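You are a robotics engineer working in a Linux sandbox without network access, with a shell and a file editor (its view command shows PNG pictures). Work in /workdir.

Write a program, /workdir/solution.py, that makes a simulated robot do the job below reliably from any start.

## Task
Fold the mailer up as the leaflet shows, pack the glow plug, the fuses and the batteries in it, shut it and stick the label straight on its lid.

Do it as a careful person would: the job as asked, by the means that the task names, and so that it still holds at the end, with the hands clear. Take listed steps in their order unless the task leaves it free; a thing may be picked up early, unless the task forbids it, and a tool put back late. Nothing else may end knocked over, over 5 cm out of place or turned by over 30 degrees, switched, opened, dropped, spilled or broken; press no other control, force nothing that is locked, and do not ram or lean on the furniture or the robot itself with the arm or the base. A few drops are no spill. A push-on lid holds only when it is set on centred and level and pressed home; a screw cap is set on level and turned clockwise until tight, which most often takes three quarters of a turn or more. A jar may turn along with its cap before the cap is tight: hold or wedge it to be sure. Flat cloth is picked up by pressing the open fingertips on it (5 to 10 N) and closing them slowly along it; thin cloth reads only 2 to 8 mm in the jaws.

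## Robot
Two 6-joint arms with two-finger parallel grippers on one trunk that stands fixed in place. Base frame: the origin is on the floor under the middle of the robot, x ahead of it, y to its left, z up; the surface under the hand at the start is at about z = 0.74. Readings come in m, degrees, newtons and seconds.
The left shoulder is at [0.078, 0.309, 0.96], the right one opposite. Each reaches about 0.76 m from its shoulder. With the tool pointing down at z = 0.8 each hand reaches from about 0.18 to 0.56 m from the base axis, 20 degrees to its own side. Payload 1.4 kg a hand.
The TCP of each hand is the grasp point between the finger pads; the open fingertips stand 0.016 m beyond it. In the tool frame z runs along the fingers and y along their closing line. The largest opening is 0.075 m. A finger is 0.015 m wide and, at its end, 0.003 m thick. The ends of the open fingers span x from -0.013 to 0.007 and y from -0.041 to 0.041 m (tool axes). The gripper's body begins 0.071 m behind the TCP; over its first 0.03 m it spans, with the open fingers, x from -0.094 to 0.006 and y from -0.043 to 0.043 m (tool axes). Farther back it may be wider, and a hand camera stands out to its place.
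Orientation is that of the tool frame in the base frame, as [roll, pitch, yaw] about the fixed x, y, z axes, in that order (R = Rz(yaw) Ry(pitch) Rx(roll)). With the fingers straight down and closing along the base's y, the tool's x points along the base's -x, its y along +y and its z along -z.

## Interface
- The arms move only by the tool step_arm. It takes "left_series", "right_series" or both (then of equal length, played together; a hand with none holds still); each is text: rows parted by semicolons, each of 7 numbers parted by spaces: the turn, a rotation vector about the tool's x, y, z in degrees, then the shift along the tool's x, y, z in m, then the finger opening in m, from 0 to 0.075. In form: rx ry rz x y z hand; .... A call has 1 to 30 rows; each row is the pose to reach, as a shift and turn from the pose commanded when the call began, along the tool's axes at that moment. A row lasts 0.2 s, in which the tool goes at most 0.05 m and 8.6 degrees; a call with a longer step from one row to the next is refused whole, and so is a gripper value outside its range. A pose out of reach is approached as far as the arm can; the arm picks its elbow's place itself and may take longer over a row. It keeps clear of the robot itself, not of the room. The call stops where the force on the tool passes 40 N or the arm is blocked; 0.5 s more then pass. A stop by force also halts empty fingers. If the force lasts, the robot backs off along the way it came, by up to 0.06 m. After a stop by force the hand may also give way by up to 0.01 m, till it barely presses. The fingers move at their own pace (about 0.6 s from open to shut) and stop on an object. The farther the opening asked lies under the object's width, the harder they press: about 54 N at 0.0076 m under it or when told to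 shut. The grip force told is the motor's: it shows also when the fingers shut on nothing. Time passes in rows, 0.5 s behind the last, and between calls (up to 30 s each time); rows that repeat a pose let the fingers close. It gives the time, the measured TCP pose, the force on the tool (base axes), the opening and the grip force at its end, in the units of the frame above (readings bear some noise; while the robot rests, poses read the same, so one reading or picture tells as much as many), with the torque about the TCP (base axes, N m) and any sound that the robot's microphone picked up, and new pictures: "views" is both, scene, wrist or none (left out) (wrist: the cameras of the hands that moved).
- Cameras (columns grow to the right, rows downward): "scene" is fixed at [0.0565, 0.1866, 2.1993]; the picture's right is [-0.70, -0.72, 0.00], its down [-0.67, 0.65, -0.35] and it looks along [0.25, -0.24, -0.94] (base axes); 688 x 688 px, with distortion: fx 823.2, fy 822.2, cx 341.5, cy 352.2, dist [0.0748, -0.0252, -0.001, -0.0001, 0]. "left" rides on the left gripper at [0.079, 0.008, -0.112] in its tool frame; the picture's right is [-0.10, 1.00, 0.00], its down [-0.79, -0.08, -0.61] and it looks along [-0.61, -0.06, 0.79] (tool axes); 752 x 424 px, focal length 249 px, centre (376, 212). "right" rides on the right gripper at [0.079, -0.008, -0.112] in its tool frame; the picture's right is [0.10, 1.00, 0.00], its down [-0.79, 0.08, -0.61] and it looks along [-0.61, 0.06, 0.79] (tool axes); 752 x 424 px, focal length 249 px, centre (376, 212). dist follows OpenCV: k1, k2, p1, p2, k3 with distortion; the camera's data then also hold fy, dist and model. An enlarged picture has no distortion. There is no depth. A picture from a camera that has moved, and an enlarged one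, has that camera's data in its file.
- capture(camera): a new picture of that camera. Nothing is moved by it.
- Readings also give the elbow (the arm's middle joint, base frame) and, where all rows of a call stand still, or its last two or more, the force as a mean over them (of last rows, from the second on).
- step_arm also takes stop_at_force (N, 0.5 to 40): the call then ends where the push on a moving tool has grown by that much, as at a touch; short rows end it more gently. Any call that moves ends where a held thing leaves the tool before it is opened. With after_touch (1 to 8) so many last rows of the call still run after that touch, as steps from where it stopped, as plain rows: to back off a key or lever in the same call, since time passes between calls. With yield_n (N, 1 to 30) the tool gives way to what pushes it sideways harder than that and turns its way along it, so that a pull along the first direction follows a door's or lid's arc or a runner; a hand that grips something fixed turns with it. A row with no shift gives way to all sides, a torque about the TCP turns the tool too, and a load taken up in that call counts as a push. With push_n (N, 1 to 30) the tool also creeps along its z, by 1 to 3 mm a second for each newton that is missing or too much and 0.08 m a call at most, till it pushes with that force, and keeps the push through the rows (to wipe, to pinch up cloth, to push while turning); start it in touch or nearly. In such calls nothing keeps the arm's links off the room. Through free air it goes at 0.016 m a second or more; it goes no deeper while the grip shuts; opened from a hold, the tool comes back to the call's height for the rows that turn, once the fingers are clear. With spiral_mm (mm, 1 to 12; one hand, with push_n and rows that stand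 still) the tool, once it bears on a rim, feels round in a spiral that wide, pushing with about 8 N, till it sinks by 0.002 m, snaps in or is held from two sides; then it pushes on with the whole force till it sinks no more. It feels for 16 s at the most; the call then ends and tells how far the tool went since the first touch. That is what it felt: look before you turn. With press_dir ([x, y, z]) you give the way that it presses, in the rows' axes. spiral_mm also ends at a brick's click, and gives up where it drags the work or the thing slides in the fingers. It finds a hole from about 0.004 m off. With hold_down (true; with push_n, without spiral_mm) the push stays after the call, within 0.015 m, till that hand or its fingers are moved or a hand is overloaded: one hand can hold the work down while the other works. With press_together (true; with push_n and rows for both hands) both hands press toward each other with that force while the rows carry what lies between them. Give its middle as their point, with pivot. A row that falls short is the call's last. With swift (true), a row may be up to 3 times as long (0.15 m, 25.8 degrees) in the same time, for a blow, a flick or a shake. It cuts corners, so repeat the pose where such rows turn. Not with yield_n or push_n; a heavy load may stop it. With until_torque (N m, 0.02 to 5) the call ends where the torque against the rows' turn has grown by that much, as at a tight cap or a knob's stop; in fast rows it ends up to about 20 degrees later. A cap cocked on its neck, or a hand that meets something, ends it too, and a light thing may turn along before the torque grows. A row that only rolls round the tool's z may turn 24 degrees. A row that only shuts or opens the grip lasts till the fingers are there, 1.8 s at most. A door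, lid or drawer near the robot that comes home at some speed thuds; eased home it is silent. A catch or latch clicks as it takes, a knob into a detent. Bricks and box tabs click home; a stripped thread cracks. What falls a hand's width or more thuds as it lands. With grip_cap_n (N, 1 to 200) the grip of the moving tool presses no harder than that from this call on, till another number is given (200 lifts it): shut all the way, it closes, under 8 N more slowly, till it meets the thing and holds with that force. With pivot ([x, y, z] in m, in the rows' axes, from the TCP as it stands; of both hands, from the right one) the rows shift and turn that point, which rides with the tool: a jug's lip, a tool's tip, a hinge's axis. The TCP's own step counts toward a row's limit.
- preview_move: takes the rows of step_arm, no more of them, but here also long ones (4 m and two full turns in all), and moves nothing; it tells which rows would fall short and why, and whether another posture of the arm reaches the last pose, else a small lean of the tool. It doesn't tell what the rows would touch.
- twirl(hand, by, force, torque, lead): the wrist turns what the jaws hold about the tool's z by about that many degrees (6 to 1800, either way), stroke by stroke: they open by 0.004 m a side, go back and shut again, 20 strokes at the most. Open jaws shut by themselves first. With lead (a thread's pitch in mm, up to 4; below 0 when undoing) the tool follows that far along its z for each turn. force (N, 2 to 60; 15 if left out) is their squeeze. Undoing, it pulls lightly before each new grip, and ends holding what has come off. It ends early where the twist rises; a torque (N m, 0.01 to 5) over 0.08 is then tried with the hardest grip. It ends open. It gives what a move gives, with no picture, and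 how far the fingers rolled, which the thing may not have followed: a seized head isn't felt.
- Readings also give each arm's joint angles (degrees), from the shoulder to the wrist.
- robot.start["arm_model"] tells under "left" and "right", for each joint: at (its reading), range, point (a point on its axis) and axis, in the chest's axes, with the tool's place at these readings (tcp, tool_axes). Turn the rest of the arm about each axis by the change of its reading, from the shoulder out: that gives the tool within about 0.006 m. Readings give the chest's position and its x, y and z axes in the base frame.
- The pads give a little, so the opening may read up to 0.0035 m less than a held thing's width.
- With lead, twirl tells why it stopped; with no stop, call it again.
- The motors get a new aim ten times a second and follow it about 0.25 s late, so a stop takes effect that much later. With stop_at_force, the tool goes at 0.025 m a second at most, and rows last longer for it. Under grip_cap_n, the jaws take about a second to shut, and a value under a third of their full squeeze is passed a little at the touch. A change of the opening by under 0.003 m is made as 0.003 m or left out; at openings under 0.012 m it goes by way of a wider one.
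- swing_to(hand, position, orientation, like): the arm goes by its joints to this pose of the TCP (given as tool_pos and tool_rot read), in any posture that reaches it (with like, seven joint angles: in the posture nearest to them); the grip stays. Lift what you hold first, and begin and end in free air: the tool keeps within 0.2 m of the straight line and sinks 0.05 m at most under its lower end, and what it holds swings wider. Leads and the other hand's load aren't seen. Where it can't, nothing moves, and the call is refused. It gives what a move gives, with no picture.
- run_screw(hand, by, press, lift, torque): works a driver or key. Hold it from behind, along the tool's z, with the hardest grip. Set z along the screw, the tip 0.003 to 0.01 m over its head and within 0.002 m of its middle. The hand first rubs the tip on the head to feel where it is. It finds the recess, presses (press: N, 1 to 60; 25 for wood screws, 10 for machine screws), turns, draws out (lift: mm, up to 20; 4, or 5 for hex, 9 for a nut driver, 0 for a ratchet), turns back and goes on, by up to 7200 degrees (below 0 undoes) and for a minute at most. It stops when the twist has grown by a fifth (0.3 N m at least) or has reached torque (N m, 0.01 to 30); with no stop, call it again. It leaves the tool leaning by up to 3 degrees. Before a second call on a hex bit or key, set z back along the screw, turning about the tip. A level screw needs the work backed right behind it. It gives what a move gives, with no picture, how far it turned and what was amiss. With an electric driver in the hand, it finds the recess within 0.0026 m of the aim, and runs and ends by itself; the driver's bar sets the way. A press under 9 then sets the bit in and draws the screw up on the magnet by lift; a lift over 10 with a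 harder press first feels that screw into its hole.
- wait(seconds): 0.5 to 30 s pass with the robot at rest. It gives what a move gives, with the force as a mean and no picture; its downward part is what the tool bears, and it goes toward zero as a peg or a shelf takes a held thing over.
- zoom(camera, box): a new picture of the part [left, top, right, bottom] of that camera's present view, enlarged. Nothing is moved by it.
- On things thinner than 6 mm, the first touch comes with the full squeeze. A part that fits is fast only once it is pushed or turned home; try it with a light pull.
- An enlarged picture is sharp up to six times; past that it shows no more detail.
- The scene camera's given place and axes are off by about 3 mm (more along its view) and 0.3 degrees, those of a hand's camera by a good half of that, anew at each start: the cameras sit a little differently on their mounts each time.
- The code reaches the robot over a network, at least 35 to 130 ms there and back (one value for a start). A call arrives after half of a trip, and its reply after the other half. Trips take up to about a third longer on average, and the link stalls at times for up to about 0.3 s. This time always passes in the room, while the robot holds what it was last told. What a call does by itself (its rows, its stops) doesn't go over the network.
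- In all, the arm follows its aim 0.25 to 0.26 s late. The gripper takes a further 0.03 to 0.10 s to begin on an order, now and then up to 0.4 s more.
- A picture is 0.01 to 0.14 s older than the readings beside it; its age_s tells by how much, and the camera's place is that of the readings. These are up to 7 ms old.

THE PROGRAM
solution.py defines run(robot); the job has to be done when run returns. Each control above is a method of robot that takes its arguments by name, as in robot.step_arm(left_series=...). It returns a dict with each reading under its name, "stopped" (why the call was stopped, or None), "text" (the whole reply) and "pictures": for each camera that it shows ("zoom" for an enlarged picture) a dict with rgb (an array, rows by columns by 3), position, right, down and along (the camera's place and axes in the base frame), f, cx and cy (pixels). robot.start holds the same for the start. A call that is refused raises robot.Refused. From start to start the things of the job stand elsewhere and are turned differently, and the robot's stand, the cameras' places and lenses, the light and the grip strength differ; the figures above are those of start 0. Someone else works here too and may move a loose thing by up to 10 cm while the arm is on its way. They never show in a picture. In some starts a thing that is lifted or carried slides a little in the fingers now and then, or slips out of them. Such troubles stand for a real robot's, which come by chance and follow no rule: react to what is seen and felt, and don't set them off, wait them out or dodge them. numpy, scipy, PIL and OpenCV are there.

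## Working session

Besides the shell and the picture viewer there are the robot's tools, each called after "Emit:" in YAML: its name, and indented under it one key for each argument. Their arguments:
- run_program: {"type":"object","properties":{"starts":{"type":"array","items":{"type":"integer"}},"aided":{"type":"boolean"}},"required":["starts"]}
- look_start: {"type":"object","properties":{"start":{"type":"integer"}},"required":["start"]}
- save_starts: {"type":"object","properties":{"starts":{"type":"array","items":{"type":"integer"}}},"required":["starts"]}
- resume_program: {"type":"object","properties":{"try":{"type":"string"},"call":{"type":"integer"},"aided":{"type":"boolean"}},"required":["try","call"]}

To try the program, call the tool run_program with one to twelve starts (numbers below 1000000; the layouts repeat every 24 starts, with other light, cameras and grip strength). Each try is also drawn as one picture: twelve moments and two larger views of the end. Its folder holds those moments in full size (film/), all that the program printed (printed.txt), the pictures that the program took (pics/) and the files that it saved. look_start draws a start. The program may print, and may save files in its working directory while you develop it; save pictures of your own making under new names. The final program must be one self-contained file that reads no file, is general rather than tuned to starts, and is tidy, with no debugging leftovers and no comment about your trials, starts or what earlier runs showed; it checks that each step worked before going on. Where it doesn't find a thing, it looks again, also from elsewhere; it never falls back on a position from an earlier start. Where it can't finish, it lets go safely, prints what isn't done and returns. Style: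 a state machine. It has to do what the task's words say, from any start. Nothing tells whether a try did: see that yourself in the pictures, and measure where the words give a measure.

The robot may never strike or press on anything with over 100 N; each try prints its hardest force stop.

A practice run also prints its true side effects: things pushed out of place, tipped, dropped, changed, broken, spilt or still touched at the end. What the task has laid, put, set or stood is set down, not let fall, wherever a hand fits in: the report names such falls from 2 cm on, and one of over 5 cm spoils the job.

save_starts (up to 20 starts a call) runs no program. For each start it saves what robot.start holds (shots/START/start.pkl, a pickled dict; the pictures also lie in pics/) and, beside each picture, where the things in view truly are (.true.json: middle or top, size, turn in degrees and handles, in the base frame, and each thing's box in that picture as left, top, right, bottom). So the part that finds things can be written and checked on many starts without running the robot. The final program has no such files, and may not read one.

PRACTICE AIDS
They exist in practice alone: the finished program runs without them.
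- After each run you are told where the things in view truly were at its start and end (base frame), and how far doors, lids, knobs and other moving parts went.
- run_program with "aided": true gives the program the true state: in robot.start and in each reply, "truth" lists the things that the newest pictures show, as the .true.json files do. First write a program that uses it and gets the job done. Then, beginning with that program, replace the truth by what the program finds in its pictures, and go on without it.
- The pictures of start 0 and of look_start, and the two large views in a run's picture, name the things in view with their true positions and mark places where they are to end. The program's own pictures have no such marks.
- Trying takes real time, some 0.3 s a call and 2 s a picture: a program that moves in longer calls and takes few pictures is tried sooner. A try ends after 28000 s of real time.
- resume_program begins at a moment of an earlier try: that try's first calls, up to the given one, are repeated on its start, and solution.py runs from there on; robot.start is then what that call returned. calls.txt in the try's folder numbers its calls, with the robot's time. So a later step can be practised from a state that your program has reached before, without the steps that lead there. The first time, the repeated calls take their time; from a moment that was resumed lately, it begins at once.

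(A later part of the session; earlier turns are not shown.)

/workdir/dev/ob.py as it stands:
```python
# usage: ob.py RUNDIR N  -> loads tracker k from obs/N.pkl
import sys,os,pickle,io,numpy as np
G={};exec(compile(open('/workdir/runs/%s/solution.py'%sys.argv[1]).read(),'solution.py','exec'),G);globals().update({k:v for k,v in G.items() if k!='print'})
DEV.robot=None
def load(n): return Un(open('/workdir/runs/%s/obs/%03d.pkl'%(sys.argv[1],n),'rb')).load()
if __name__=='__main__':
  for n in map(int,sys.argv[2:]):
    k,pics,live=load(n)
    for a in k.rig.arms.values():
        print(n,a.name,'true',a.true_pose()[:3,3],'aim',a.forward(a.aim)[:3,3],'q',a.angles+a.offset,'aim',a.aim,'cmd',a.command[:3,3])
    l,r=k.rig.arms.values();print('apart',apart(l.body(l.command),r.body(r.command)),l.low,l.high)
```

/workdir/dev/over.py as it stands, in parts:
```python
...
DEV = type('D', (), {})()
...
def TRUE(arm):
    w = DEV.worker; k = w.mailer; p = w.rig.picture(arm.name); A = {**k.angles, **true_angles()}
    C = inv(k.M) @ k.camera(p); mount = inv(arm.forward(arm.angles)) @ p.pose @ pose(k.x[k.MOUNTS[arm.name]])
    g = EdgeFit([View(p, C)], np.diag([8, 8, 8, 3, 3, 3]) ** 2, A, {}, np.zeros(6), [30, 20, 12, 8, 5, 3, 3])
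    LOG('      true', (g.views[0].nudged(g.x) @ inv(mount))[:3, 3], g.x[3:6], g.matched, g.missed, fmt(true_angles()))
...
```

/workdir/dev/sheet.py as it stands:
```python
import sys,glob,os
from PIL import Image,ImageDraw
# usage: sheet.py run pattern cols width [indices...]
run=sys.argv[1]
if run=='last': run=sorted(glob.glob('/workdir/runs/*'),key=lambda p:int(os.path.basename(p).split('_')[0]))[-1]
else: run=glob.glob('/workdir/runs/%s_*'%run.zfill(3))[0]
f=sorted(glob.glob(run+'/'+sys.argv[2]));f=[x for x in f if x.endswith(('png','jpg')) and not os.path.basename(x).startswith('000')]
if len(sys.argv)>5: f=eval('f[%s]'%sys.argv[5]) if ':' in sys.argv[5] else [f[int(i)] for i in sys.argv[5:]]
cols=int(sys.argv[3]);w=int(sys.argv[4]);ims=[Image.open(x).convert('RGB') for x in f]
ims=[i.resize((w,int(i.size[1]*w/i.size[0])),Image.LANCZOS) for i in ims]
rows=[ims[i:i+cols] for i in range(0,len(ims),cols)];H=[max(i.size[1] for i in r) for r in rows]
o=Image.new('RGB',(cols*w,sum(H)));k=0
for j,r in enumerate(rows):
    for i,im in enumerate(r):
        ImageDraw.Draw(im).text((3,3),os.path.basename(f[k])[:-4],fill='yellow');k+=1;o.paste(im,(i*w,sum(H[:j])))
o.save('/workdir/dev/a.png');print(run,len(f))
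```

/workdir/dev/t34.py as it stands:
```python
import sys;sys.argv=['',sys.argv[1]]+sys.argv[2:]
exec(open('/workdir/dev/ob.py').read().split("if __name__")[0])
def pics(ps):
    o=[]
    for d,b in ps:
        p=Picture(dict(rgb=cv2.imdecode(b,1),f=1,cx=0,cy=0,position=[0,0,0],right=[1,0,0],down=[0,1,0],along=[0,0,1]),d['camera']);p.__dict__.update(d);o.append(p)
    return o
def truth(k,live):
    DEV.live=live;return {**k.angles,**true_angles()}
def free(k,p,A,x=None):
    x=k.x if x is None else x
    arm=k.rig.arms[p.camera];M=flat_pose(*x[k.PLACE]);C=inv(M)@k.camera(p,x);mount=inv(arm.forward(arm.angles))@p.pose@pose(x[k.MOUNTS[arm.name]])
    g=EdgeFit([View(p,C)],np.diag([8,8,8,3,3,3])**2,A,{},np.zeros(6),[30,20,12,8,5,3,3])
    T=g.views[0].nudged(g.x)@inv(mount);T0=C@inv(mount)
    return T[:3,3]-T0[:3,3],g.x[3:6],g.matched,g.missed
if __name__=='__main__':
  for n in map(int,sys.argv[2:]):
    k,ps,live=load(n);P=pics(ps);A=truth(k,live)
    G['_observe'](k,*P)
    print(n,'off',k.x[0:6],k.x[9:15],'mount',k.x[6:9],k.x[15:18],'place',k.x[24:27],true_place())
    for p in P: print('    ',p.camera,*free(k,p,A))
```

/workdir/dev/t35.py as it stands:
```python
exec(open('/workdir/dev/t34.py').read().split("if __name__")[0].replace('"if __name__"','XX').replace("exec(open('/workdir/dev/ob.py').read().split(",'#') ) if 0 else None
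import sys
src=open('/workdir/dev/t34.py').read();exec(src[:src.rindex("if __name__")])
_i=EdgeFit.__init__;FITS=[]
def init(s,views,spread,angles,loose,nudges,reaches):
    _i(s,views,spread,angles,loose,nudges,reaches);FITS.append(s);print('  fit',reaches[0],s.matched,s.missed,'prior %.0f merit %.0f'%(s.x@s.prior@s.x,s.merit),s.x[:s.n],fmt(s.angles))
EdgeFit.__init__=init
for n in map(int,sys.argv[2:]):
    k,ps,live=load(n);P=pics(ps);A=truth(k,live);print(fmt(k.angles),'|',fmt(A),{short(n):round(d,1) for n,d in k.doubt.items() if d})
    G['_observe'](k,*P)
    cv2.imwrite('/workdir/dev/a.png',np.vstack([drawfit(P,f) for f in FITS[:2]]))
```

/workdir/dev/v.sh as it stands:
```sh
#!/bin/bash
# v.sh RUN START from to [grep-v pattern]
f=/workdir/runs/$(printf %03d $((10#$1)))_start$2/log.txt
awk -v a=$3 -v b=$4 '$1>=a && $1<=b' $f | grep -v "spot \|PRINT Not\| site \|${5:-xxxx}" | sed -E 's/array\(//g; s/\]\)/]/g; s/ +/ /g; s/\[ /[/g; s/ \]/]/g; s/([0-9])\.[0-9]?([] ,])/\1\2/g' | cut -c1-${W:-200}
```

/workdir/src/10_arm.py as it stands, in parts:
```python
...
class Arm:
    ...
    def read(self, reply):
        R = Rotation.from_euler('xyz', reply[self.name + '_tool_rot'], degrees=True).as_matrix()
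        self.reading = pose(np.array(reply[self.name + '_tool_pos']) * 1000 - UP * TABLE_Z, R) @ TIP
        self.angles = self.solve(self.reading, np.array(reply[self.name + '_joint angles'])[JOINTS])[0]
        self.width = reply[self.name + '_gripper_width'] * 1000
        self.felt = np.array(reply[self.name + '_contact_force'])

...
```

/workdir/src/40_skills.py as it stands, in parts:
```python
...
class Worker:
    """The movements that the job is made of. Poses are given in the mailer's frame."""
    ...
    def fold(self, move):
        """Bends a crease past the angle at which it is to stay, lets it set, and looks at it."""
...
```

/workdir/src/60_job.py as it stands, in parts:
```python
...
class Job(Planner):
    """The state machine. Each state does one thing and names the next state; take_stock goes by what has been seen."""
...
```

```bash
cd /workdir; cat dev/x9.py 2>/dev/null || cat x9.py; cat dev/mk.py; ls runs/078_start79/*.pkl | sed 's/.*\///' | tr '\n' ' '; W=200 dev/v.sh 78 76 556 1000 "rest \|see\|regripped" | sed -E 's/(LF|LB|RF|RB)=[-0-9()]+ //g' | cut -c1-170
```

```text
_step=Job.step
def step(self,state):
    n=DEV.n;t=time.time();A=dict(self.angles);new=_step(self,state)
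    if DEV.n>n or getattr(DEV,'dry',0) and state!='take_stock' and time.time()-t>1:
        DEV.states=getattr(DEV,'states',0)+1;M=self.mailer.M;T=true_angles()
        LOG('--',state,*(['>',new] if new!='take_stock' else []),'|',*['%s=%.0f%s'%(short(k),v,'(%.0f)'%T[k] if k in T else '') for k,v in self.angles.items() if abs(v-A[k])>3 or abs(v-T.get(k,v))>6],'@%.0f,%.0f,%.0f'%(M[0,3],M[1,3],bearing(M[:3,0])),*([true_place()] if T else []),'c%d'%(DEV.n+DEV.snap))
        if not getattr(DEV,'dry',0):
            if DEV.snap: SNAP(230)
            SAVE('%s%d'%(new,DEV.n))
    return 'done' if new in DEV.stop else new
Job.step=step;DEV.stop=();DEV.snap=True
def experiment(robot):
    w,name=begin(robot,Job)
    if name: Job.survey=lambda self:name.rstrip('0123456789')
    w.run()
# usage: mk.py exp.py [run:statename ...]   builds solution.py from src + overlay + exp, embedding saved states
import sys,glob,zlib,base64,os
s=''.join(open(f).read() for f in sorted(glob.glob('/workdir/src/*.py')))
if len(sys.argv)>1:
    s+=open('/workdir/dev/over.py').read()+open('/workdir/dev/'+sys.argv[1]).read()
    for a in sys.argv[2:]:
        r,n=a.split(':')
        for f in sorted(glob.glob('/workdir/runs/%s_*/state_%s*_%s.pkl'%(r.split('@')[0].zfill(3),''.join(r.split('@')[1:]),n))):
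            _,st,t,_=os.path.basename(f).split('_',3);d=os.path.dirname(f)
            s+='STATES[(%s,%s)]=%r\n'%(st,t,base64.b64encode(zlib.compress(open(f,'rb').read())))
            print(os.path.basename(d),os.path.basename(f))
else: s=''.join(l for l in s.splitlines(True) if not l.strip().startswith(('LOG(','REP(')))
open('/workdir/solution.py','w').write(s);compile(s,'solution.py','exec')
state_79_1163_take_stock101.pkl state_79_124_take_stock13.pkl state_79_1481_take_stock128.pkl state_79_1816_take_stock157.pkl state_79_2117_take_stock178.pkl state_79_2345_recover191.pkl state_79_2452_take_stock202.pkl state_79_2687_take_stock222.pkl state_79_2909_take_stock242.pkl state_79_3208_take_stock263.pkl state_79_3444_take_stock285.pkl state_79_3742_take_stock307.pkl state_79_374_take_stock33.pkl state_79_4075_take_stock326.pkl state_79_4389_take_stock349.pkl state_79_4671_take_stock366.pkl state_79_4990_take_stock389.pkl state_79_5279_take_stock409.pkl state_79_5572_take_stock429.pkl state_79_5885_take_stock452.pkl state_79_610_take_stock54.pkl state_79_6187_take_stock472.pkl state_79_831_take_stock76.pkl state_79_93_lay_plan9.pkl 556 -- roll_sides | Rou=38 @425,82,-90 @432,71,-91 t0 c369
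568 clamped l [-83 1 51] aim [-79 0 52] F [-1 1 15] w 21 | fr=87 ba=88 Rin=2 @432,71,-91 t0
583 clamped l [-80 -1 53] aim [-78 -1 54] F [-1 1 15] w 27 | fr=92 ba=80 Rto=14 Rin=2 @433,71,-91 t0
598 clamped l [-80 2 51] aim [-78 1 54] F [-1 1 15] w 27 | fr=92 ba=85 Rin=2 @435,71,-92 t0
607 touch right outer [-3 -0 2] F [1 -3 2]
607 !card -0 row 8 r:right inner 20
612 curled r [95 -0 72] aim [87 -0 46] F [5 -8 18] w 33 | Rou=90 Rto=72 Rin=20 @435,71,-92 t0
613 rolled r [93 -1 72] aim [84 -0 16] F [5 -10 28] w 29 | Rou=90 Rto=74 Rin=19 @436,71,-91 t0
617 squeezed r [73 26 70] aim [93 -1 20] F [4 -6 14] | Rou=88 Rto=79 Rin=14 @451,76,-82 t0
622 slid r [72 27 69] aim [73 26 68] F [1 -3 25] | Rou=85 Rto=82 Rin=13 @451,76,-82 t0
629 squeezed r [68 29 70] aim [93 -1 20] F [3 -5 13] | Rou=81 Rto=82 Rin=17 @451,76,-82 t0
634 slid r [67 29 70] aim [68 29 68] F [1 -2 24] | Rou=82 Rto=82 Rin=16 @451,76,-82 t0
640 squeezed r [64 31 70] aim [93 -1 20] F [2 -5 11] | Rou=80 Rto=81 Rin=19 @451,76,-82 t0
647 STOPPED stopped in row 7 (right hand): the arm was blocked (hand on something outside); the commanded pose is now the measured one
647 TROUBLE roll_sides stopped in row 7 (right hand): the arm was blocked (hand on something outside); the commanded pose is now the measured one
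647 -- roll_sides > recover | fr=93 ba=86 Rou=38(82) Rto=14(82) Rin=-2(17) @431,83,-90 @451,76,-82 t0 c412
659 RESYNC right 1 [-1 -3 0]
661 -- recover | fr=81 Rou=43(50) Rto=36(47) Rin=38(8) @445,89,-81 @450,76,-83 t0 c424
676 RESYNC left 0 [21 6 58]
687 clamped l [-78 2 53] aim [-78 0 54] F [-3 1 15] w 26 | fr=92 ba=87 Rto=47 Rin=8 @451,76,-83 t0
695 touch right outer [-1 -1 3] F [1 -2 2]
695 !card -0 row 1 r:right inner 23
701 curled r [87 5 69] aim [87 -0 46] F [2 -7 13] w 35 | Rou=88 Rto=77 Rin=16 @451,76,-83 t0
701 !card -1 row 2 r:right inner 4
702 rolled r [84 4 69] aim [84 -0 16] F [4 -10 24] w 28 | Rou=88 Rto=77 Rin=16 @451,76,-83 t0
706 squeezed r [67 30 68] aim [84 4 20] F [3 -7 13] | Rou=87 Rto=80 Rin=13 @466,82,-74 t0
712 STOPPED stopped in row 8 (right hand): the arm was blocked (hand on something outside); the commanded pose is now the measured one
712 TROUBLE roll_sides stopped in row 8 (right hand): the arm was blocked (hand on something outside); the commanded pose is now the measured one
712 -- roll_sides > recover | fr=93 Rou=43(86) Rto=28(82) Rin=28(12) @447,86,-82 @466,82,-74 t0 c442
725 RESYNC right 1 [-1 -3 -2]
727 -- recover | fr=80 ba=72 Rou=51(50) Rto=38(47) Rin=40(8) @458,92,-73 @464,81,-75 t0 c454
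727 move [458 92] -73 -> [420 80] -90.0
748 pinched r [17 -60 34] aim [18 -61 32] F [2 -3 0] w 2 | fr=80 ba=72 Rou=50 Rto=47 Rin=8 @466,82,-75 t0
750 hauling lag [6] r [-0 -98 34] aim [0 -104 32] F [-2 5 0] w 2 | fr=78 ba=69 Rou=49 Rto=47 Rin=8 @433,73,-90 t0
751 hauling lag [1] r [0 -103 34] aim [1 -109 32] F [-2 3 -0] w 2 | fr=78 ba=68 Rou=49 Rto=47 Rin=8 @429,71,-91 t0
756 -- move_mailer | ba=68(68) Rto=31(47) Rin=33(8) @423,81,-89 @429,71,-91 t0 c470
764 RESYNC left 0 [20 6 63]
772 clamped l [-79 3 53] aim [-77 0 54] F [0 1 15] w 26 | fr=92 ba=86 Rto=47 Rin=8 @431,70,-91 t0
780 touch right outer [-1 -2 0] F [2 -2 1]
780 !card -1 row 13 r:right inner 18
785 curled r [89 -0 42] aim [87 -0 46] F [1 -1 3] w 34 | Rou=89 Rto=92 Rin=58 @431,70,-91 t0
785 !card -1 row 0 r:right inner 4
786 rolled r [82 0 23] aim [84 -0 16] F [1 -2 5] w 29 | Rou=90 Rto=98 Rin=60 @431,70,-91 t0
790 squeezed r [88 1 23] aim [82 0 20] F [4 -2 2] w 8 | Rou=90 Rto=73 Rin=107 @432,71,-90 t0
795 slid r [91 -0 20] aim [88 1 21] F [0 -2 25] w 9 | Rou=90 Rto=77 Rin=103 @432,71,-90 t0
795 !card -1 row 0 r:right inner 2
799 TEXT heard: click, click
799 squeezed r [87 1 22] aim [82 0 20] F [5 -3 1] w 8 | Rou=90 Rto=80 Rin=101 @433,71,-90 t0
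805 slid r [90 0 21] aim [87 1 20] F [0 -2 26] w 9 | Rou=90 Rto=80 Rin=100 @433,71,-90 t0
805 !card -1 row 2 r:right inner 4
807 !card -1 row 0 r:right inner 3
808 up r [86 6 82] aim [90 0 80] F [0 -1 -0] w 31 | Rou=90 Rto=80 Rin=99 @433,71,-90 t0
811 -- roll_sides | fr=91 ba=88 Rou=90(90) Rto=88(80) Rin=92(99) @428,81,-88 @432,71,-89 t0 c499
824 hold r [29 -9 8] aim [28 -6 6] F [8 -0 21] | fr=91 ba=88 Rou=90 Rto=80 Rin=99 @432,71,-89 t0
826 touch left outer [1 -5 -1] F [-6 -0 4]
826 !card -0 row 4 l:left wing 9
829 stroke 13/17 off 1 push 2 out 0 l [-168 -6 63] aim [-156 -5 74] F [-5 0 -4] w 44 | fr=91 ba=88 Rou=90 Rto=80 Rin=99 Lou=15 Lto=22 Lin=12 @432,72,-89 t0
829 !card -0 row 0 l:left wing 6
835 -- roll_sides | fl=51 Rto=88(80) Rin=92(99) Lto=10 Lin=-3(0) @428,82,-88 @432,72,-90 t0 c515
835 !card -1 row 1 r:flap 4
849 hold r [28 -11 7] aim [28 -6 6] F [5 -1 20] | fr=91 ba=88 Rou=90 Rto=80 Rin=99 @432,72,-90 t0
852 touch left outer [4 -2 0] F [-2 1 0]
854 stroke 71/70 off 4 push 1 out 0 l [-101 -2 107] aim [-104 -0 110] F [-0 -0 -1] | fr=91 ba=88 Rou=90 Rto=80 Rin=99 Lto=17 Lin=7 @432,72,-90 t0
858 dwell l [-100 -1 108] aim [-104 -0 110] F [-1 0 -2] | fr=91 ba=88 Rou=90 Rto=80 Rin=99 Lto=16 Lin=6 @432,72,-90 t0
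860 !card -1 row 4 r:flap 5
864 -- roll_sides | fl=23 Rto=88(80) Rin=92(99) Lou=40 @428,83,-88 @432,73,-90 t0 c532
882 pinched r [38 -55 34] aim [40 -56 32] F [2 -2 0] w 2 | fr=91 ba=88 Rou=90 Rto=80 Rin=99 @436,73,-89 t0
893 touch left outer [3 -1 1] F [-1 2 -0]
898 curled l [-84 1 45] aim [-87 -0 46] F [0 -1 3] w 34 | fr=91 Rou=90 Rto=80 Rin=99 Lou=90 Lto=99 Lin=38 @436,73,-89 t0
900 STOPPED stopped in row 4 (left hand): the held thing left the tool; the commanded pose is now the measured one
902 STOPPED stopped in row 1 (left hand): the held thing left the tool; the commanded pose is now the measured one
902 rolled l [-80 0 12] aim [-84 -0 16] F [-0 0 5] w 29 | fr=91 Rou=90 Rto=80 Rin=99 Lou=90 Lto=88 Lin=74 @436,73,-89 t0
906 squeezed l [-85 1 12] aim [-80 0 12] F [-4 -2 1] w 8 | fr=91 Rou=90 Rto=80 Rin=99 Lou=90 Lto=71 Lin=109 @437,71,-90 t0
912 slid l [-87 0 8] aim [-85 1 10] F [0 -2 25] w 8 | fr=91 Rou=90 Rto=80 Rin=99 Lou=90 Lto=77 Lin=103 @437,71,-90 t0
912 !card 1 row 1 l:left front ear 2
916 TEXT heard: click, click
916 squeezed l [-85 -2 9] aim [-80 0 12] F [-3 -2 0] w 9 | fr=91 Rou=90 Rto=80 Rin=99 Lou=90 Lto=80 Lin=100 @435,72,-89 t1
921 slid l [-86 -4 5] aim [-85 -2 7] F [-1 -2 23] w 9 | fr=90 Rou=90 Rto=80 Rin=99 Lou=90 Lto=81 Lin=100 @435,71,-89 t0
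925 up l [-87 5 83] aim [-86 -4 80] F [-0 0 -0] w 31 | fr=90 Rou=90 Rto=80 Rin=99 Lou=90 Lto=81 Lin=98 @435,71,-89 t0
931 -- roll_sides > recover | Rto=88(80) Lou=90(90) Lto=88(81) Lin=92(98) @432,84,-88 @462,89,-84 t0 c573
944 RESYNC left 2 [2 -0 1]
946 RESYNC right 0 [24 4 6]
950 -- recover | Rto=88(80) Rin=92(99) Lto=88(81) Lin=92(98) @447,90,-83 @462,89,-84 t0 c588
968 hold l [-88 -4 62] aim [-88 -0 64] F [1 -1 18] | fr=90 ba=90 fl=19 Rto=80 Lou=90 Lto=93 Lin=88 @462,89,-84 t0
972 -- seat_tabs | fl=18(19) Rto=88(80) Lou=96(90) @453,94,-85 @463,91,-85 t0 c601
980 hold l [-88 -32 61] aim [-88 -26 64] F [0 -1 17] | fr=90 ba=90 fl=19 Rto=80 Lou=90 Lto=92 Lin=87 @464,91,-85 t0
984 -- seat_tabs | Rto=88(80) Lou=96(90) Lto=86(92) @453,93,-85 @464,90,-85 t0 c613
984 !card -1 row 2 l:flap 3
996 hold l [-90 15 63] aim [-88 22 64] F [-0 -0 18] | fr=90 ba=89 li=-5 fl=19 Rto=80 Lou=90 Lto=92 Lin=87 @469,92,-86 t0
```

```bash
cd /workdir; python3 dev/t35.py runs/078_start72 93 2>&1 | cut -c1-250 | sed -E 's/\[[^]]*\]//' | head -30; python3 -c "
import cv2,numpy as np
I=[cv2.imread('runs/078_start72/fit/%03d.jpg'%n) for n in (93,)]
cv2.imwrite('dev/a.png',np.vstack(I))"
```

```text
Traceback (most recent call last):
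  File "/workdir/dev/t35.py", line 3, in <module>
    src=open('/workdir/dev/t34.py').read();exec(src)
                                           ~~~~^^^^^^^^^^^^^^^^^^^^^^^^^^^^^^^^^
  File "<string>", line 2, in <module>
  File "<string>", line 3, in <module>
FileNotFoundError:  No such file or directory: '/workdir/runs/runs/078_start72/solution.py'
```

View /workdir/dev/a.png

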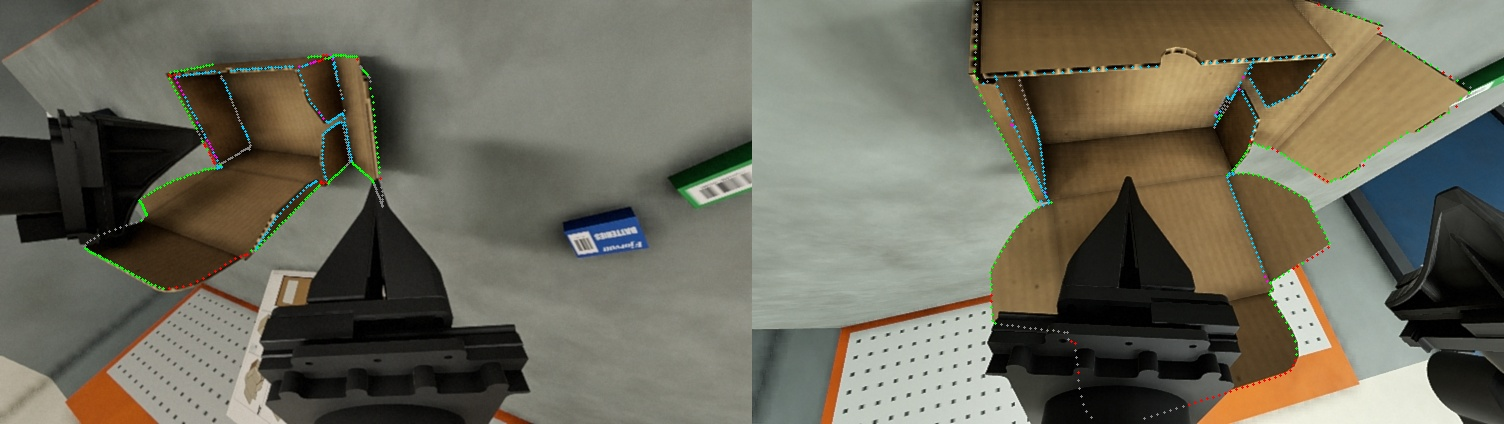

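```bash
cd /workdir; W=200 dev/v.sh 78 76 506 800 "rest \|regripped\|squeezed\|slid" | grep "curled\|clamped\|see\|fold_ears" | cut -c1-170 | head -24; grep -h "curled" runs/07[0-8]_*/log.txt runs/06[0-9]_*/log.txt runs/05[0-9]_*/log.txt | sed -E 's/ +/ /g; s/([0-9])\.[0-9]?([] ,])/\1\2/g' | cut -c1-170 | tail -22
```

```text
506 see31 lr ok 913/46 d0,0,0
506 -- fold_ears | LF=85(86) @425,82,-90 @430,73,-91 t0 c336
513 see32 lr ok 842/78 d-1,1,-0
529 see33 lr ok 825/57 d1,-0,0 Rou=0(0) Rto=11(10) Rin=-2(-1)
536 see34 lr ok 882/70 d-0,-0,0
556 see35 lr ok 924/84 d0,-0,-0 Rou=38() Rin=-2(2)
564 see36 lr ok 683/67 d1,1,-0 Rin=-1(2)
568 clamped l [-83 1 51] aim [-79 0 52] F [-1 1 15] w 21 | fr=87 ba=88 Rin=2 LF=85 LB=83 @432,71,-91 t0
570 see37 lr ok 498/85 d3,-1,1 fr=84(87) li=-3(-1) Rin=-1(2)
577 see38 lr ok 574/106 d-1,1,0 fr=81(82) ba=74(73) Rin=-2(2)
583 clamped l [-80 -1 53] aim [-78 -1 54] F [-1 1 15] w 27 | fr=92 ba=80 Rto=14 Rin=2 LF=86 LB=84 @433,71,-91 t0
584 see39 lr ok 525/77 d2,-1,-0 fr=93(92) ba=81(80) Rin=-2(2)
591 see40 lr ok 576/119 d-2,1,0 fr=81(82) Rin=-2(2)
598 clamped l [-80 2 51] aim [-78 1 54] F [-1 1 15] w 27 | fr=92 ba=85 Rin=2 LF=87 LB=84 @435,71,-92 t0
599 see41 lr ok 512/80 d2,-0,-1 fr=93(92) ba=86(85) Rin=-2(2)
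612 curled r [95 -0 72] aim [87 -0 46] F [5 -8 18] w 33 | RF=90 RB=90 Rou=90 Rto=72 Rin=20 LF=87 LB=85 @435,71,-92 t0
661 see42 lr ok 552/45 d15,6,9 fr=81() Rou=43(50) Rto=36(47) Rin=38(8)
679 see43 lr ok 606/45 d-0,-3,-1 ba=73() RB=87() Rou=50(50) Rto=28(47) Rin=29(8)
687 clamped l [-78 2 53] aim [-78 0 54] F [-3 1 15] w 26 | fr=92 ba=87 Rto=47 Rin=8 LF=87 LB=85 @451,76,-83 t0
688 see44 lr ok 406/51 d2,0,-0 fr=93(92) RB=89() Rto=28(47) Rin=28(8)
701 curled r [87 5 69] aim [87 -0 46] F [2 -7 13] w 35 | RF=90 RB=89 Rou=88 Rto=77 Rin=16 LF=87 LB=85 @451,76,-83 t0
727 see45 lr ok 452/39 d11,6,8 fr=80() ba=72() Rou=51(50) Rto=38(47) Rin=40(8)
739 see46 lr ok 546/26 d0,0,-0 RB=88(84) Rou=49(50) Rto=36(47) Rin=38(8) LB=86(83)
756 see47 lr ok 639/41 d2,-0,0 fr=79(78) ba=68(68) RB=87(84) Rto=31(47) Rin=33(8)
572 curled r [86 1 44] aim [87 -0 46] F [ 0 -1 2] w 34 | RF=90 RB=90 Rou=90 Rto=99 Rin=43 LF=80 LB=71 Lwi=55 @439,49,-92 t0
644 curled r [89 0 42] aim [87 -0 46] F [ 2 -1 2] w 34 | RF=90 RB=90 Rou=90 Rto=99 Rin=59 LF=83 LB=81 @416,202,-90 t0
511 curled r [88 0 44] aim [87 -0 46] F [ 1 -2 4] w 34 | RF=90 RB=90 Rou=90 Rto=99 Rin=52 LF=85 LB=83 @409,139,-89 t0
604 curled l [-87 -9 36] aim [-87 -0 46] F [-0 -3 3] w 34 | RF=90 RB=90 Rou=90 Rto=94 Rin=85 LF=90 LB=90 Lou=90 Lto=99 Lin=47 @413,147,-89 t0
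684 curled r [91 -1 42 ] aim [87 -0 46] F [ 0 -2 3] w 34 | RF=90 RB=90 Rou=90 Rto=99 Rin=57 LF=79 LB=84 @438,47,-92 t0
1150 curled r [102 -8 28] aim [84 -0 39] F [ 1 -2 1] w 35 | RF=90 RB=90 Rou=90 Rto=78 Rin=103 LF=86 LB=90 @451,43,-94 t0
1313 curled l [-112 -3 46] aim [-87 -0 46] F [-3 0 7] w 33 | fr=90 RB=90 Rou=90 Rto=81 Rin=99 LF=90 LB=90 Lou=90 Lto=16 Lin=16 @450,37,-96 t0
1407 curled l [-105 3 66] aim [-87 -0 46] F [-5 -8 18] w 33 | fr=90 Rou=90 Rto=81 Rin=99 LF=90 LB=90 Lou=90 Lto=17 Lin=10 Lwi=147 @456,31,-98 t0
1498 curled l [-115 3 52] aim [-87 -0 46] F [-5 -3 10 ] w 35 | fr=89 Rou=90 Rto=81 Rin=99 LF=90 LB=90 Lou=90 Lto=18 Lin=13 Lwi=152 @464,27,-100 t0
1587 curled l [-108 2 67] aim [-87 -0 46] F [-4 -8 17] w 33 | fr=90 Rou=90 Rto=81 Rin=99 LF=90 LB=90 Lou=90 Lto=19 Lin=7 Lwi=147 @468,22,-102 t0
1679 curled l [-108 0 68] aim [-87 -0 46] F [-4 -9 17 ] w 33 | fr=89 Rou=90 Rto=81 Rin=99 LF=90 LB=90 Lou=90 Lto=19 Lin=7 Lwi=147 @471,17,-104 t0
602 curled r [88 8 42] aim [87 -0 46] F [ 3 -2 2] w 34 | RF=90 RB=90 Rou=90 Rto=96 Rin=56 LF=90 LB=87 @442,201,-90 t0
579 curled r [87 1 44 ] aim [87 -0 46] F [ 0 -1 3] w 34 | RF=90 RB=90 Rou=90 Rto=99 Rin=51 LF=83 LB=77 @417,153,-90 t0
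676 curled l [-84 -2 43] aim [-87 -0 46] F [ 1 -3 3] w 33 | fr=88 RF=90 Rou=90 Rto=80 Rin=99 LF=90 LB=90 Lou=90 Lto=100 Lin=38 @423,154,-89 t0
612 curled r [95 -0 72] aim [87 -0 46] F [ 5 -8 18] w 33 | RF=90 RB=90 Rou=90 Rto=72 Rin=20 LF=87 LB=85 @435,71,-92 t0
701 curled r [87 5 69] aim [87 -0 46] F [ 2 -7 13 ] w 35 | RF=90 RB=89 Rou=88 Rto=77 Rin=16 LF=87 LB=85 @451,76,-83 t0
785 curled r [89 -0 42] aim [87 -0 46] F [ 1 -1 3 ] w 34 | RF=90 RB=89 Rou=89 Rto=92 Rin=58 LF=86 LB=85 @431,70,-91 t0
898 curled l [-84 1 45] aim [-87 -0 46] F [ 0 -1 3] w 34 | fr=91 RF=90 Rou=90 Rto=80 Rin=99 LF=90 LB=90 Lou=90 Lto=99 Lin=38 @436,73,-89 t0
693 curled r [86 0 44] aim [87 -0 46] F [ 2 -2 2] w 34 | RF=90 RB=90 Rou=90 Rto=98 Rin=54 LF=85 LB=82 @403,206,-89 t0
801 curled l [-82 -4 42] aim [-87 -0 46] F [ 1 -0 4] w 33 | fr=88 RF=90 Rou=90 Rto=82 Rin=97 LF=90 LB=90 Lou=90 Lto=100 Lin=31 @408,207,-88 t0
```

```bash
cd /workdir; for f in runs/07[5-8]_*/log.txt; do awk -v f=$f '/ -- / {st=$3; for(i=1;i<=n;i++) c[st" "last[i]]++; n=0; tag=""} /touch|clamped|hold |pinched|curled|prise |landed|gripped/ {tag=$2; if ($2=="touch") tag=$2"_"$3"_"$4"_"($5 ~ /ear/ ? "ear":"")} /!card/ {last[++n]=tag" "$6" "($7 ~ /^[0-9]/ ? "" : $7)} /!hands/ {last[++n]=tag" HANDS"} END {for(k in c) print k}' $f; done | sort | uniq -c | sort -k2,2 -k1,1nr | awk '$1>=2' | head -60; grep -l "wi=[2-9][0-9]" runs/07[5-7]_*/log.txt; W=170 dev/v.sh 75 55 470 575 "rest \|stroke" | grep -B8 -m1 "Lwi=[2-9][0-9]"
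```

```text
      3 fold_flap hold r:flap 
      3 move_mailer  l:flap 
      3 raise_walls touch_front_[_ HANDS
      2 recover  r:flap 
      8 roll_sides touch_right_outer_ r:right inner
      7 roll_sides touch_left_outer_ l:left wing
      4 roll_sides touch_left_outer_ l:left inner
      2 roll_sides  r:flap 
      2 roll_sides curled r:right front
      2 roll_sides regripped l:left front
      2 roll_sides regripped r:right inner
      2 roll_sides touch_left_outer_ r:flap 
      3 shut_lid landed r:flap 
runs/075_start24/log.txt
runs/076_start24/log.txt
```

```bash
cd /workdir; grep -l "Lwi=55" runs/0[5-7]*/log.txt; W=170 dev/v.sh 75 24 400 575 "rest " | grep -B9 -m1 "Lwi=[2-9][0-9]"; W=200 dev/v.sh 78 80 0 120 "rest " | tail -12; for s in 72 73 75 76 78 79; do grep -h "prised" runs/078_start$s/log.txt | sed -E 's/ +/ /g; s/([0-9])\.[0-9]?([] ,])/\1\2/g' | cut -c1-110; done
```

```text
runs/075_start24/log.txt
400 stroke 153/150 off 6 push 1 out 0 l [-60 56 36] aim [-61 51 32] F [-3 -2 1] | fr=70 ba=70 RF=90 RB=80 LB=20 Lwi=99 @452,41,-101 t0
 44 dragged [320 493 9] 23.9
 48 -- move_carton | @482,69,-57 @489,70,-57 t0 c37
 48 move [482 69] -56 -> [405 60] 0.0
 50 tracks ('left', [0, 0], [482, 69], [371, 78], 6, 151, 22)
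 55 see4 lr ok 563/29 d0,-0,-0 fl=-0()
 67 landed ([-2 , 0, 1], [-1 , 0, 12])
 70 hauling lag [6] l [-63 -83 7] aim [-68 -87 5] F [2 4 12] | @412,76,-59 t0
 71 hauling lag [2] l [-68 -89 7] aim [-72 -91 5] F [3 3 10] | @407,77,-59 t0
 71 hauled [394 75 -56] @407,77,-59 t0
 76 see5 lr ok 632/28 d4,1,-2
 76 -- move_mailer | fl=-0 @398,77,-59 @406,77,-59 t0 c59
 76 TRACE [('run', 2686), ('experiment', 2702), ('run', 2242), ('step', 2690), ('step', 2251), ('raise_walls', 2380), ('make', 2368), ('make_room', 2355)] KeyError: 'bending the flap to 42 degrees'
309 prised l [-32 235 15] aim [-32 240 18] F [-1 2 20] w 54 | fl=42 @447,68,-6 t0
342 prised l [-35 -76 19] aim [-34 -78 20] F [ 2 -3 19] w 61 | fr=42 @447,63,-6 t0
374 prised l [-33 238 11] aim [-34 242 14] F [-2 2 19] w 53 | fl=45 @448,70,-6 t0
165 prised l [-31 229 17] aim [-31 240 24] F [-0 -0 18] w 40 | fl=4 @453,125,4 t0
195 prised l [-36 241 18] aim [-36 240 22] F [-0 3 18] w 50 | fl=37 @453,124,4 t0
226 prised l [-36 -68 17] aim [-37 -77 25] F [ 0 -1 16] w 41 | fr=8 @456,109,5 t0
256 prised l [-33 -77 19] aim [-33 -78 21] F [ 1 -3 20] w 61 | fr=46 @457,106,5 t0
195 prised l [-34 227 14] aim [-34 239 22] F [-0 -0 17] w 40 | fl=6 @413,125,-3 t0
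221 prised l [-35 241 15] aim [-35 242 18] F [-1 2 20 ] w 53 | fl=43 @413,127,-3 t0
257 prised l [-34 -75 20] aim [-36 -76 22] F [ 0 -4 14] w 59 | fr=42 @413,111,-3 t0
141 prised l [-35 229 14] aim [-34 239 22] F [-1 -0 18] w 38 | fl=11 @457,20,-8 t0
193 prised l [-34 240 15] aim [-34 242 17] F [-1 2 20] w 54 | fl=44 @421,48,-10 t0
226 prised l [-33 -70 17] aim [-33 -78 23] F [-0 -1 17] w 45 | fr=9 @420,37,-10 t0
257 prised l [-34 -78 16] aim [-35 -78 17] F [ 0 -3 16] w 56 | fr=42 @421,37,-10 t0
133 prised l [-34 231 16] aim [-34 239 22] F [-1 0 19] w 46 | fl=14 @446,115,-8 t0
164 prised l [-33 -75 21] aim [-34 -77 23] F [ 1 -3 16] w 60 | fr=42 @446,115,-8 t0
195 prised l [-34 238 15] aim [-35 241 18] F [ 1 1 23] w 53 | fl=50 @449,123,-8 t0
279 prised l [-31 -79 16] aim [-32 -80 18] F [ 0 -3 15] w 54 | fr=38 @431,126,-2 t0
306 prised l [-34 -76 14] aim [-35 -78 17 ] F [ 2 -2 19] w 57 | fr=43 @434,143,-4 t0
206 prised l [-38 228 18] aim [-37 238 24] F [-2 0 18] w 41 | fl=7 @423,51,6 t0
233 prised l [-37 238 19] aim [-36 240 21 ] F [-2 2 19] w 56 | fl=45 @422,55,6 t0
316 prised l [-35 237 18] aim [-34 241 19] F [-0 3 19] w 56 | fl=46 @420,59,1 t0
369 prised l [-34 -76 22] aim [-34 -78 26 ] F [ 2 -2 20] w 62 | fr=43 @418,59,2 t0
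```

```bash
cd /workdir; cat > dev/x10.py <<'E'
exec(open('/workdir/dev/x9.py').read()) if 0 else None
E
cat dev/x9.py > dev/x10.py; cat >> dev/x10.py <<'E'
_follow=Worker.follow
def follow(self,arm,bend,start,goal):
    p=_follow(self,arm,bend,start,goal)
    if goal<=100: TRUE(arm);DEV.trace=(1,1);DEV.cam=arm.name;DEV.more=0
    return p
Worker.follow=follow
def make(self,move):
    self.fold(move);return 'done'
Job.make=make
E
python3 dev/mk.py x10.py 78@79:take_stock366; grep " spot" runs/078_start74/log.txt | head
```

```text
078_start79 state_79_4671_take_stock366.pkl
  0.0   spot glow plug scene None
  0.0   spot fuses scene (array([604.2, 185.3,   8.5]), -25)
  0.0   spot batteries scene (array([484.8, 101.2,   8.2]), 113)
  0.0   spot label scene (array([ 305.5, -461.9,   74.6]), -89)
  7.5   spot glow plug scene (array([395.1, 256.4,   9.4]), 15)
 21.3   spot fuses left (array([624.7, 182.6,  10.5]), -27)
```

Emit:
resume_program:
  try: "078_start79"
  call: 366
  aided: true

```text
start 79: the program ran to its end; ended at 526 s after 61 calls; force stops 1, the hardest at 40 N; side effects: none; picture: runs/079_start79/film.png
truly, at the start (base frame, m): mailer middle [0.54, 0.047, 0.741], turned 91.0 degrees; glow plug middle [0.742, 0.394, 0.749], turned 34.0 degrees; mailer inside top [0.536, 0.047, 0.743], turned 91.0 degrees; fuses middle [0.532, 0.533, 0.748], turned -133.0 degrees; batteries middle [0.464, 0.328, 0.748], turned -53.0 degrees; label middle [0.489, -0.276, 0.815], turned -121.0 degrees; mailer tuck flap middle [0.291, 0.043, 0.741], turned to -0.0 degrees (shut 90.0, open 0.0); mailer left lid wing middle [0.372, -0.059, 0.741], turned to 0.0 degrees (shut 90.0, open 0.0); mailer lid middle [0.371, 0.045, 0.741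], turned to -0.0 degrees (shut 90.0, open 0.0); mailer right lid wing middle [0.368, 0.148, 0.741], turned to 0.0 degrees (shut 90.0, open 0.0); mailer right back ear middle [0.454, 0.161, 0.741], turned to 0.0 degrees (shut 90.0, open 0.0); mailer left back ear middle [0.458, -0.069, 0.741], turned to 0.0 degrees (shut 90.0, open 0.0); mailer back wall middle [0.455, 0.046, 0.741], turned to -0.0 degrees (shut 90.0, open 0.0); mailer right inner wall middle [0.537, 0.234, 0.741], turned to 0.0 degrees (shut 90.0, open 0.0); mailer right wall top middle [0.538, 0.202, 0.741], turned to 0.0 degrees (shut 90.0, open 0.0); mailer right outer wall middle [0.538, 0.17, 0.741], turned to -0.0 degrees (shut 90.0, open 0.0)
truly, at the end (base frame, m): mailer middle [0.413, 0.11, 0.741], turned -89.0 degrees; glow plug middle [0.742, 0.394, 0.749], turned 34.0 degrees; mailer inside top [0.417, 0.11, 0.743], turned -89.0 degrees; fuses middle [0.532, 0.533, 0.748], turned -133.0 degrees; batteries middle [0.522, 0.39, 0.748], turned -54.0 degrees; label middle [0.489, -0.276, 0.815], turned -121.0 degrees; mailer right front ear middle [0.353, -0.006, 0.769], turned to -0.7 degrees (shut 90.0, open 0.0); mailer right wall top middle [0.416, -0.045, 0.742], turned to -0.1 degrees (shut 90.0, open 0.0); mailer front wall middle [0.35, 0.108, 0.77], turned to 78.6 degrees (shut 90.0, open 0.0); mailer right back ear middle [0.465, 0.018, 0.778], turned to 81.7 degrees (shut 90.0, open 0.0); mailer right inner wall middle [0.417, -0.077, 0.743], turned to 0.1 degrees (shut 90.0, open 0.0); mailer right outer wall middle [0.415, -0.013, 0.742], turned to 0.7 degrees (shut 90.0, open 0.0); mailer back wall middle [0.485, 0.112, 0.766], turned to 57.5 degrees (shut 90.0, open 0.0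); mailer left front ear middle [0.348, 0.223, 0.769], turned to -0.7 degrees (shut 90.0, open 0.0); mailer lid middle [0.529, 0.113, 0.837], turned to 0.5 degrees (shut 90.0, open 0.0); mailer right lid wing middle [0.532, 0.009, 0.838], turned to 0.1 degrees (shut 90.0, open 0.0)
truly, parts that move: mailer tuck flap turns from 90 (shut) to 0 (open) degrees: -0 at the start, -0 to 45.7 on the way, 20.3 at the end; mailer left lid wing turns from 90 (shut) to 0 (open) degrees: 0 at the start, 0 to 0 on the way, 0 at the end; mailer lid turns from 90 (shut) to 0 (open) degrees: -0 at the start, -1.4 to 13.2 on the way, 0.5 at the end; mailer right lid wing turns from 90 (shut) to 0 (open) degrees: 0 at the start, 0 to 0.1 on the way, 0.1 at the end; mailer right back ear turns from 90 (shut) to 0 (open) degrees: 0 at the start, 0 to 141.2 on the way, 81.7 at the end; mailer left back ear turns from 90 (shut) to 0 (open) degrees: 0 at the start, 0 to 0 on the way, 0 at the end; mailer back wall turns from 90 (shut) to 0 (open) degrees: -0 at the start, -0.5 to 133.1 on the way, 57.5 at the end; mailer right inner wall turns from 90 (shut) to 0 (open) degrees: 0 at the start, 0 to 0.1 on the way, 0.1 at the end
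```

```bash
cd /workdir; W=170 dev/v.sh 79 79 0 2000 "rest " | sed -E 's/@.*//; s/fr=79 //'| head -40; python3 dev/sheet.py 79 'pics/*right.png' 4 1500 1:9
```

```text
467 resumed (79, 4671) take_stock366
474 see34 lr ok 729/39 d1,1,-0 fl=20()
478 hold l [-38 -9 5] aim [-35 -2 6] F [-1 -6 19] | ba=68 
480 touch right back ear [1 -3 -2] F [-1 4 -1]
481 true [130 76 13] [1 0 -0] 238 37 ba=68
482 r1 r [127 64 17] aim [126 71 20] F [-0 5 -1] | ba=68 RB=13 
483 true [131 64 16] [1 0 -0] 282 37 ba=68 RB=13
484 r2 r [126 52 21] aim [126 64 23] F [-0 5 -2] | ba=74 RB=24 
485 true [129 53 19] [0 0 -0] 278 32 ba=74 RB=22
486 r3 r [126 43 23] aim [125 57 26] F [-0 4 -1] | ba=74 RB=37 
488 true [128 46 23] [1 0 -0] 291 28 ba=74 RB=33
489 r4 r [122 36 26] aim [122 50 29] F [-0 2 -1] | ba=74 RB=48 
491 true [124 39 25] [1 0 0] 299 29 ba=73 RB=45
492 r5 r [117 31 28] aim [118 45 31] F [-0 2 -2] | ba=73 RB=57 
494 true [120 34 27] [1 0 0] 257 21 ba=72 RB=56
495 r6 r [111 27 29] aim [113 40 33] F [-0 2 -1] | ba=72 RB=66 
497 true [114 30 30] [1 0 0] 235 51 ba=70 RB=65
497 stroke 70/60 off 8 push 1 out 0 r [111 30 30] aim [113 40 33] F [-0 2 -1] | ba=70 RB=65 
497 true [114 30 30] [1 0 0] 234 49 ba=70 RB=65
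499 r1 r [109 29 30] aim [108 37 34] F [0 2 -2] | ba=70 RB=67 
501 true [113 35 32] [1 -0 0] 215 44 ba=68 RB=64
502 r2 r [102 30 34] aim [102 34 35] F [-0 2 -3] | ba=68 RB=76 
504 true [108 33 34] [1 -0 0] 179 52 ba=68 RB=72
505 r3 r [95 30 37] aim [96 33 36] F [0 -0 -2] | ba=67 RB=87 
507 true [100 34 37] [1 -0 0] 177 37 ba=67 RB=84
508 r4 r [90 33 38] aim [89 32 36] F [1 -0 -2] | ba=67 RB=93 
509 true [96 35 37] [1 0 0] 159 56 ba=67 RB=91
509 stroke 96/100 off 2 push 0 out -1 r [92 33 37] aim [89 32 36] F [0 -0 -2] | ba=67 RB=91 
510 stroke 130/125 off 8 push 1 out -0 r [69 39 42] aim [73 36 34] F [3 -3 1] | ba=63 RB=123 
511 stroke 146/150 off 6 push 0 out -1 r [66 48 33] aim [61 45 31] F [3 -3 2] | ba=58 RB=137 
512 stroke 141/150 off 6 push 1 out -0 r [69 46 31] aim [61 45 31] F [3 -2 0] | ba=58 RB=133 
513 stroke 144/150 off 3 push 2 out 0 r [66 45 32] aim [61 45 31] F [4 -2 1] | ba=58 RB=136 
514 stroke 147/150 off 3 push 2 out 1 r [63 46 34] aim [61 45 31] F [4 -1 1] | ba=58 RB=140 
517 dwell r [60 46 35] aim [61 45 31] F [3 -2 1] | ba=58 RB=141 
523 see35 lr ok 679/40 d0,1,-0 ba=58(58) li=-2(0)
523 -- fold_ears > done | ba=58(58) fl=20 RB=81(82) 
/workdir/runs/079_start79 8
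```

View /workdir/dev/a.png

```text
read_image /workdir/dev/a.png failed: ret.returncode=1, ret.stderr=b'convert: the picture is 6000x1690 pixels; each side may be at most 4096\n'
```

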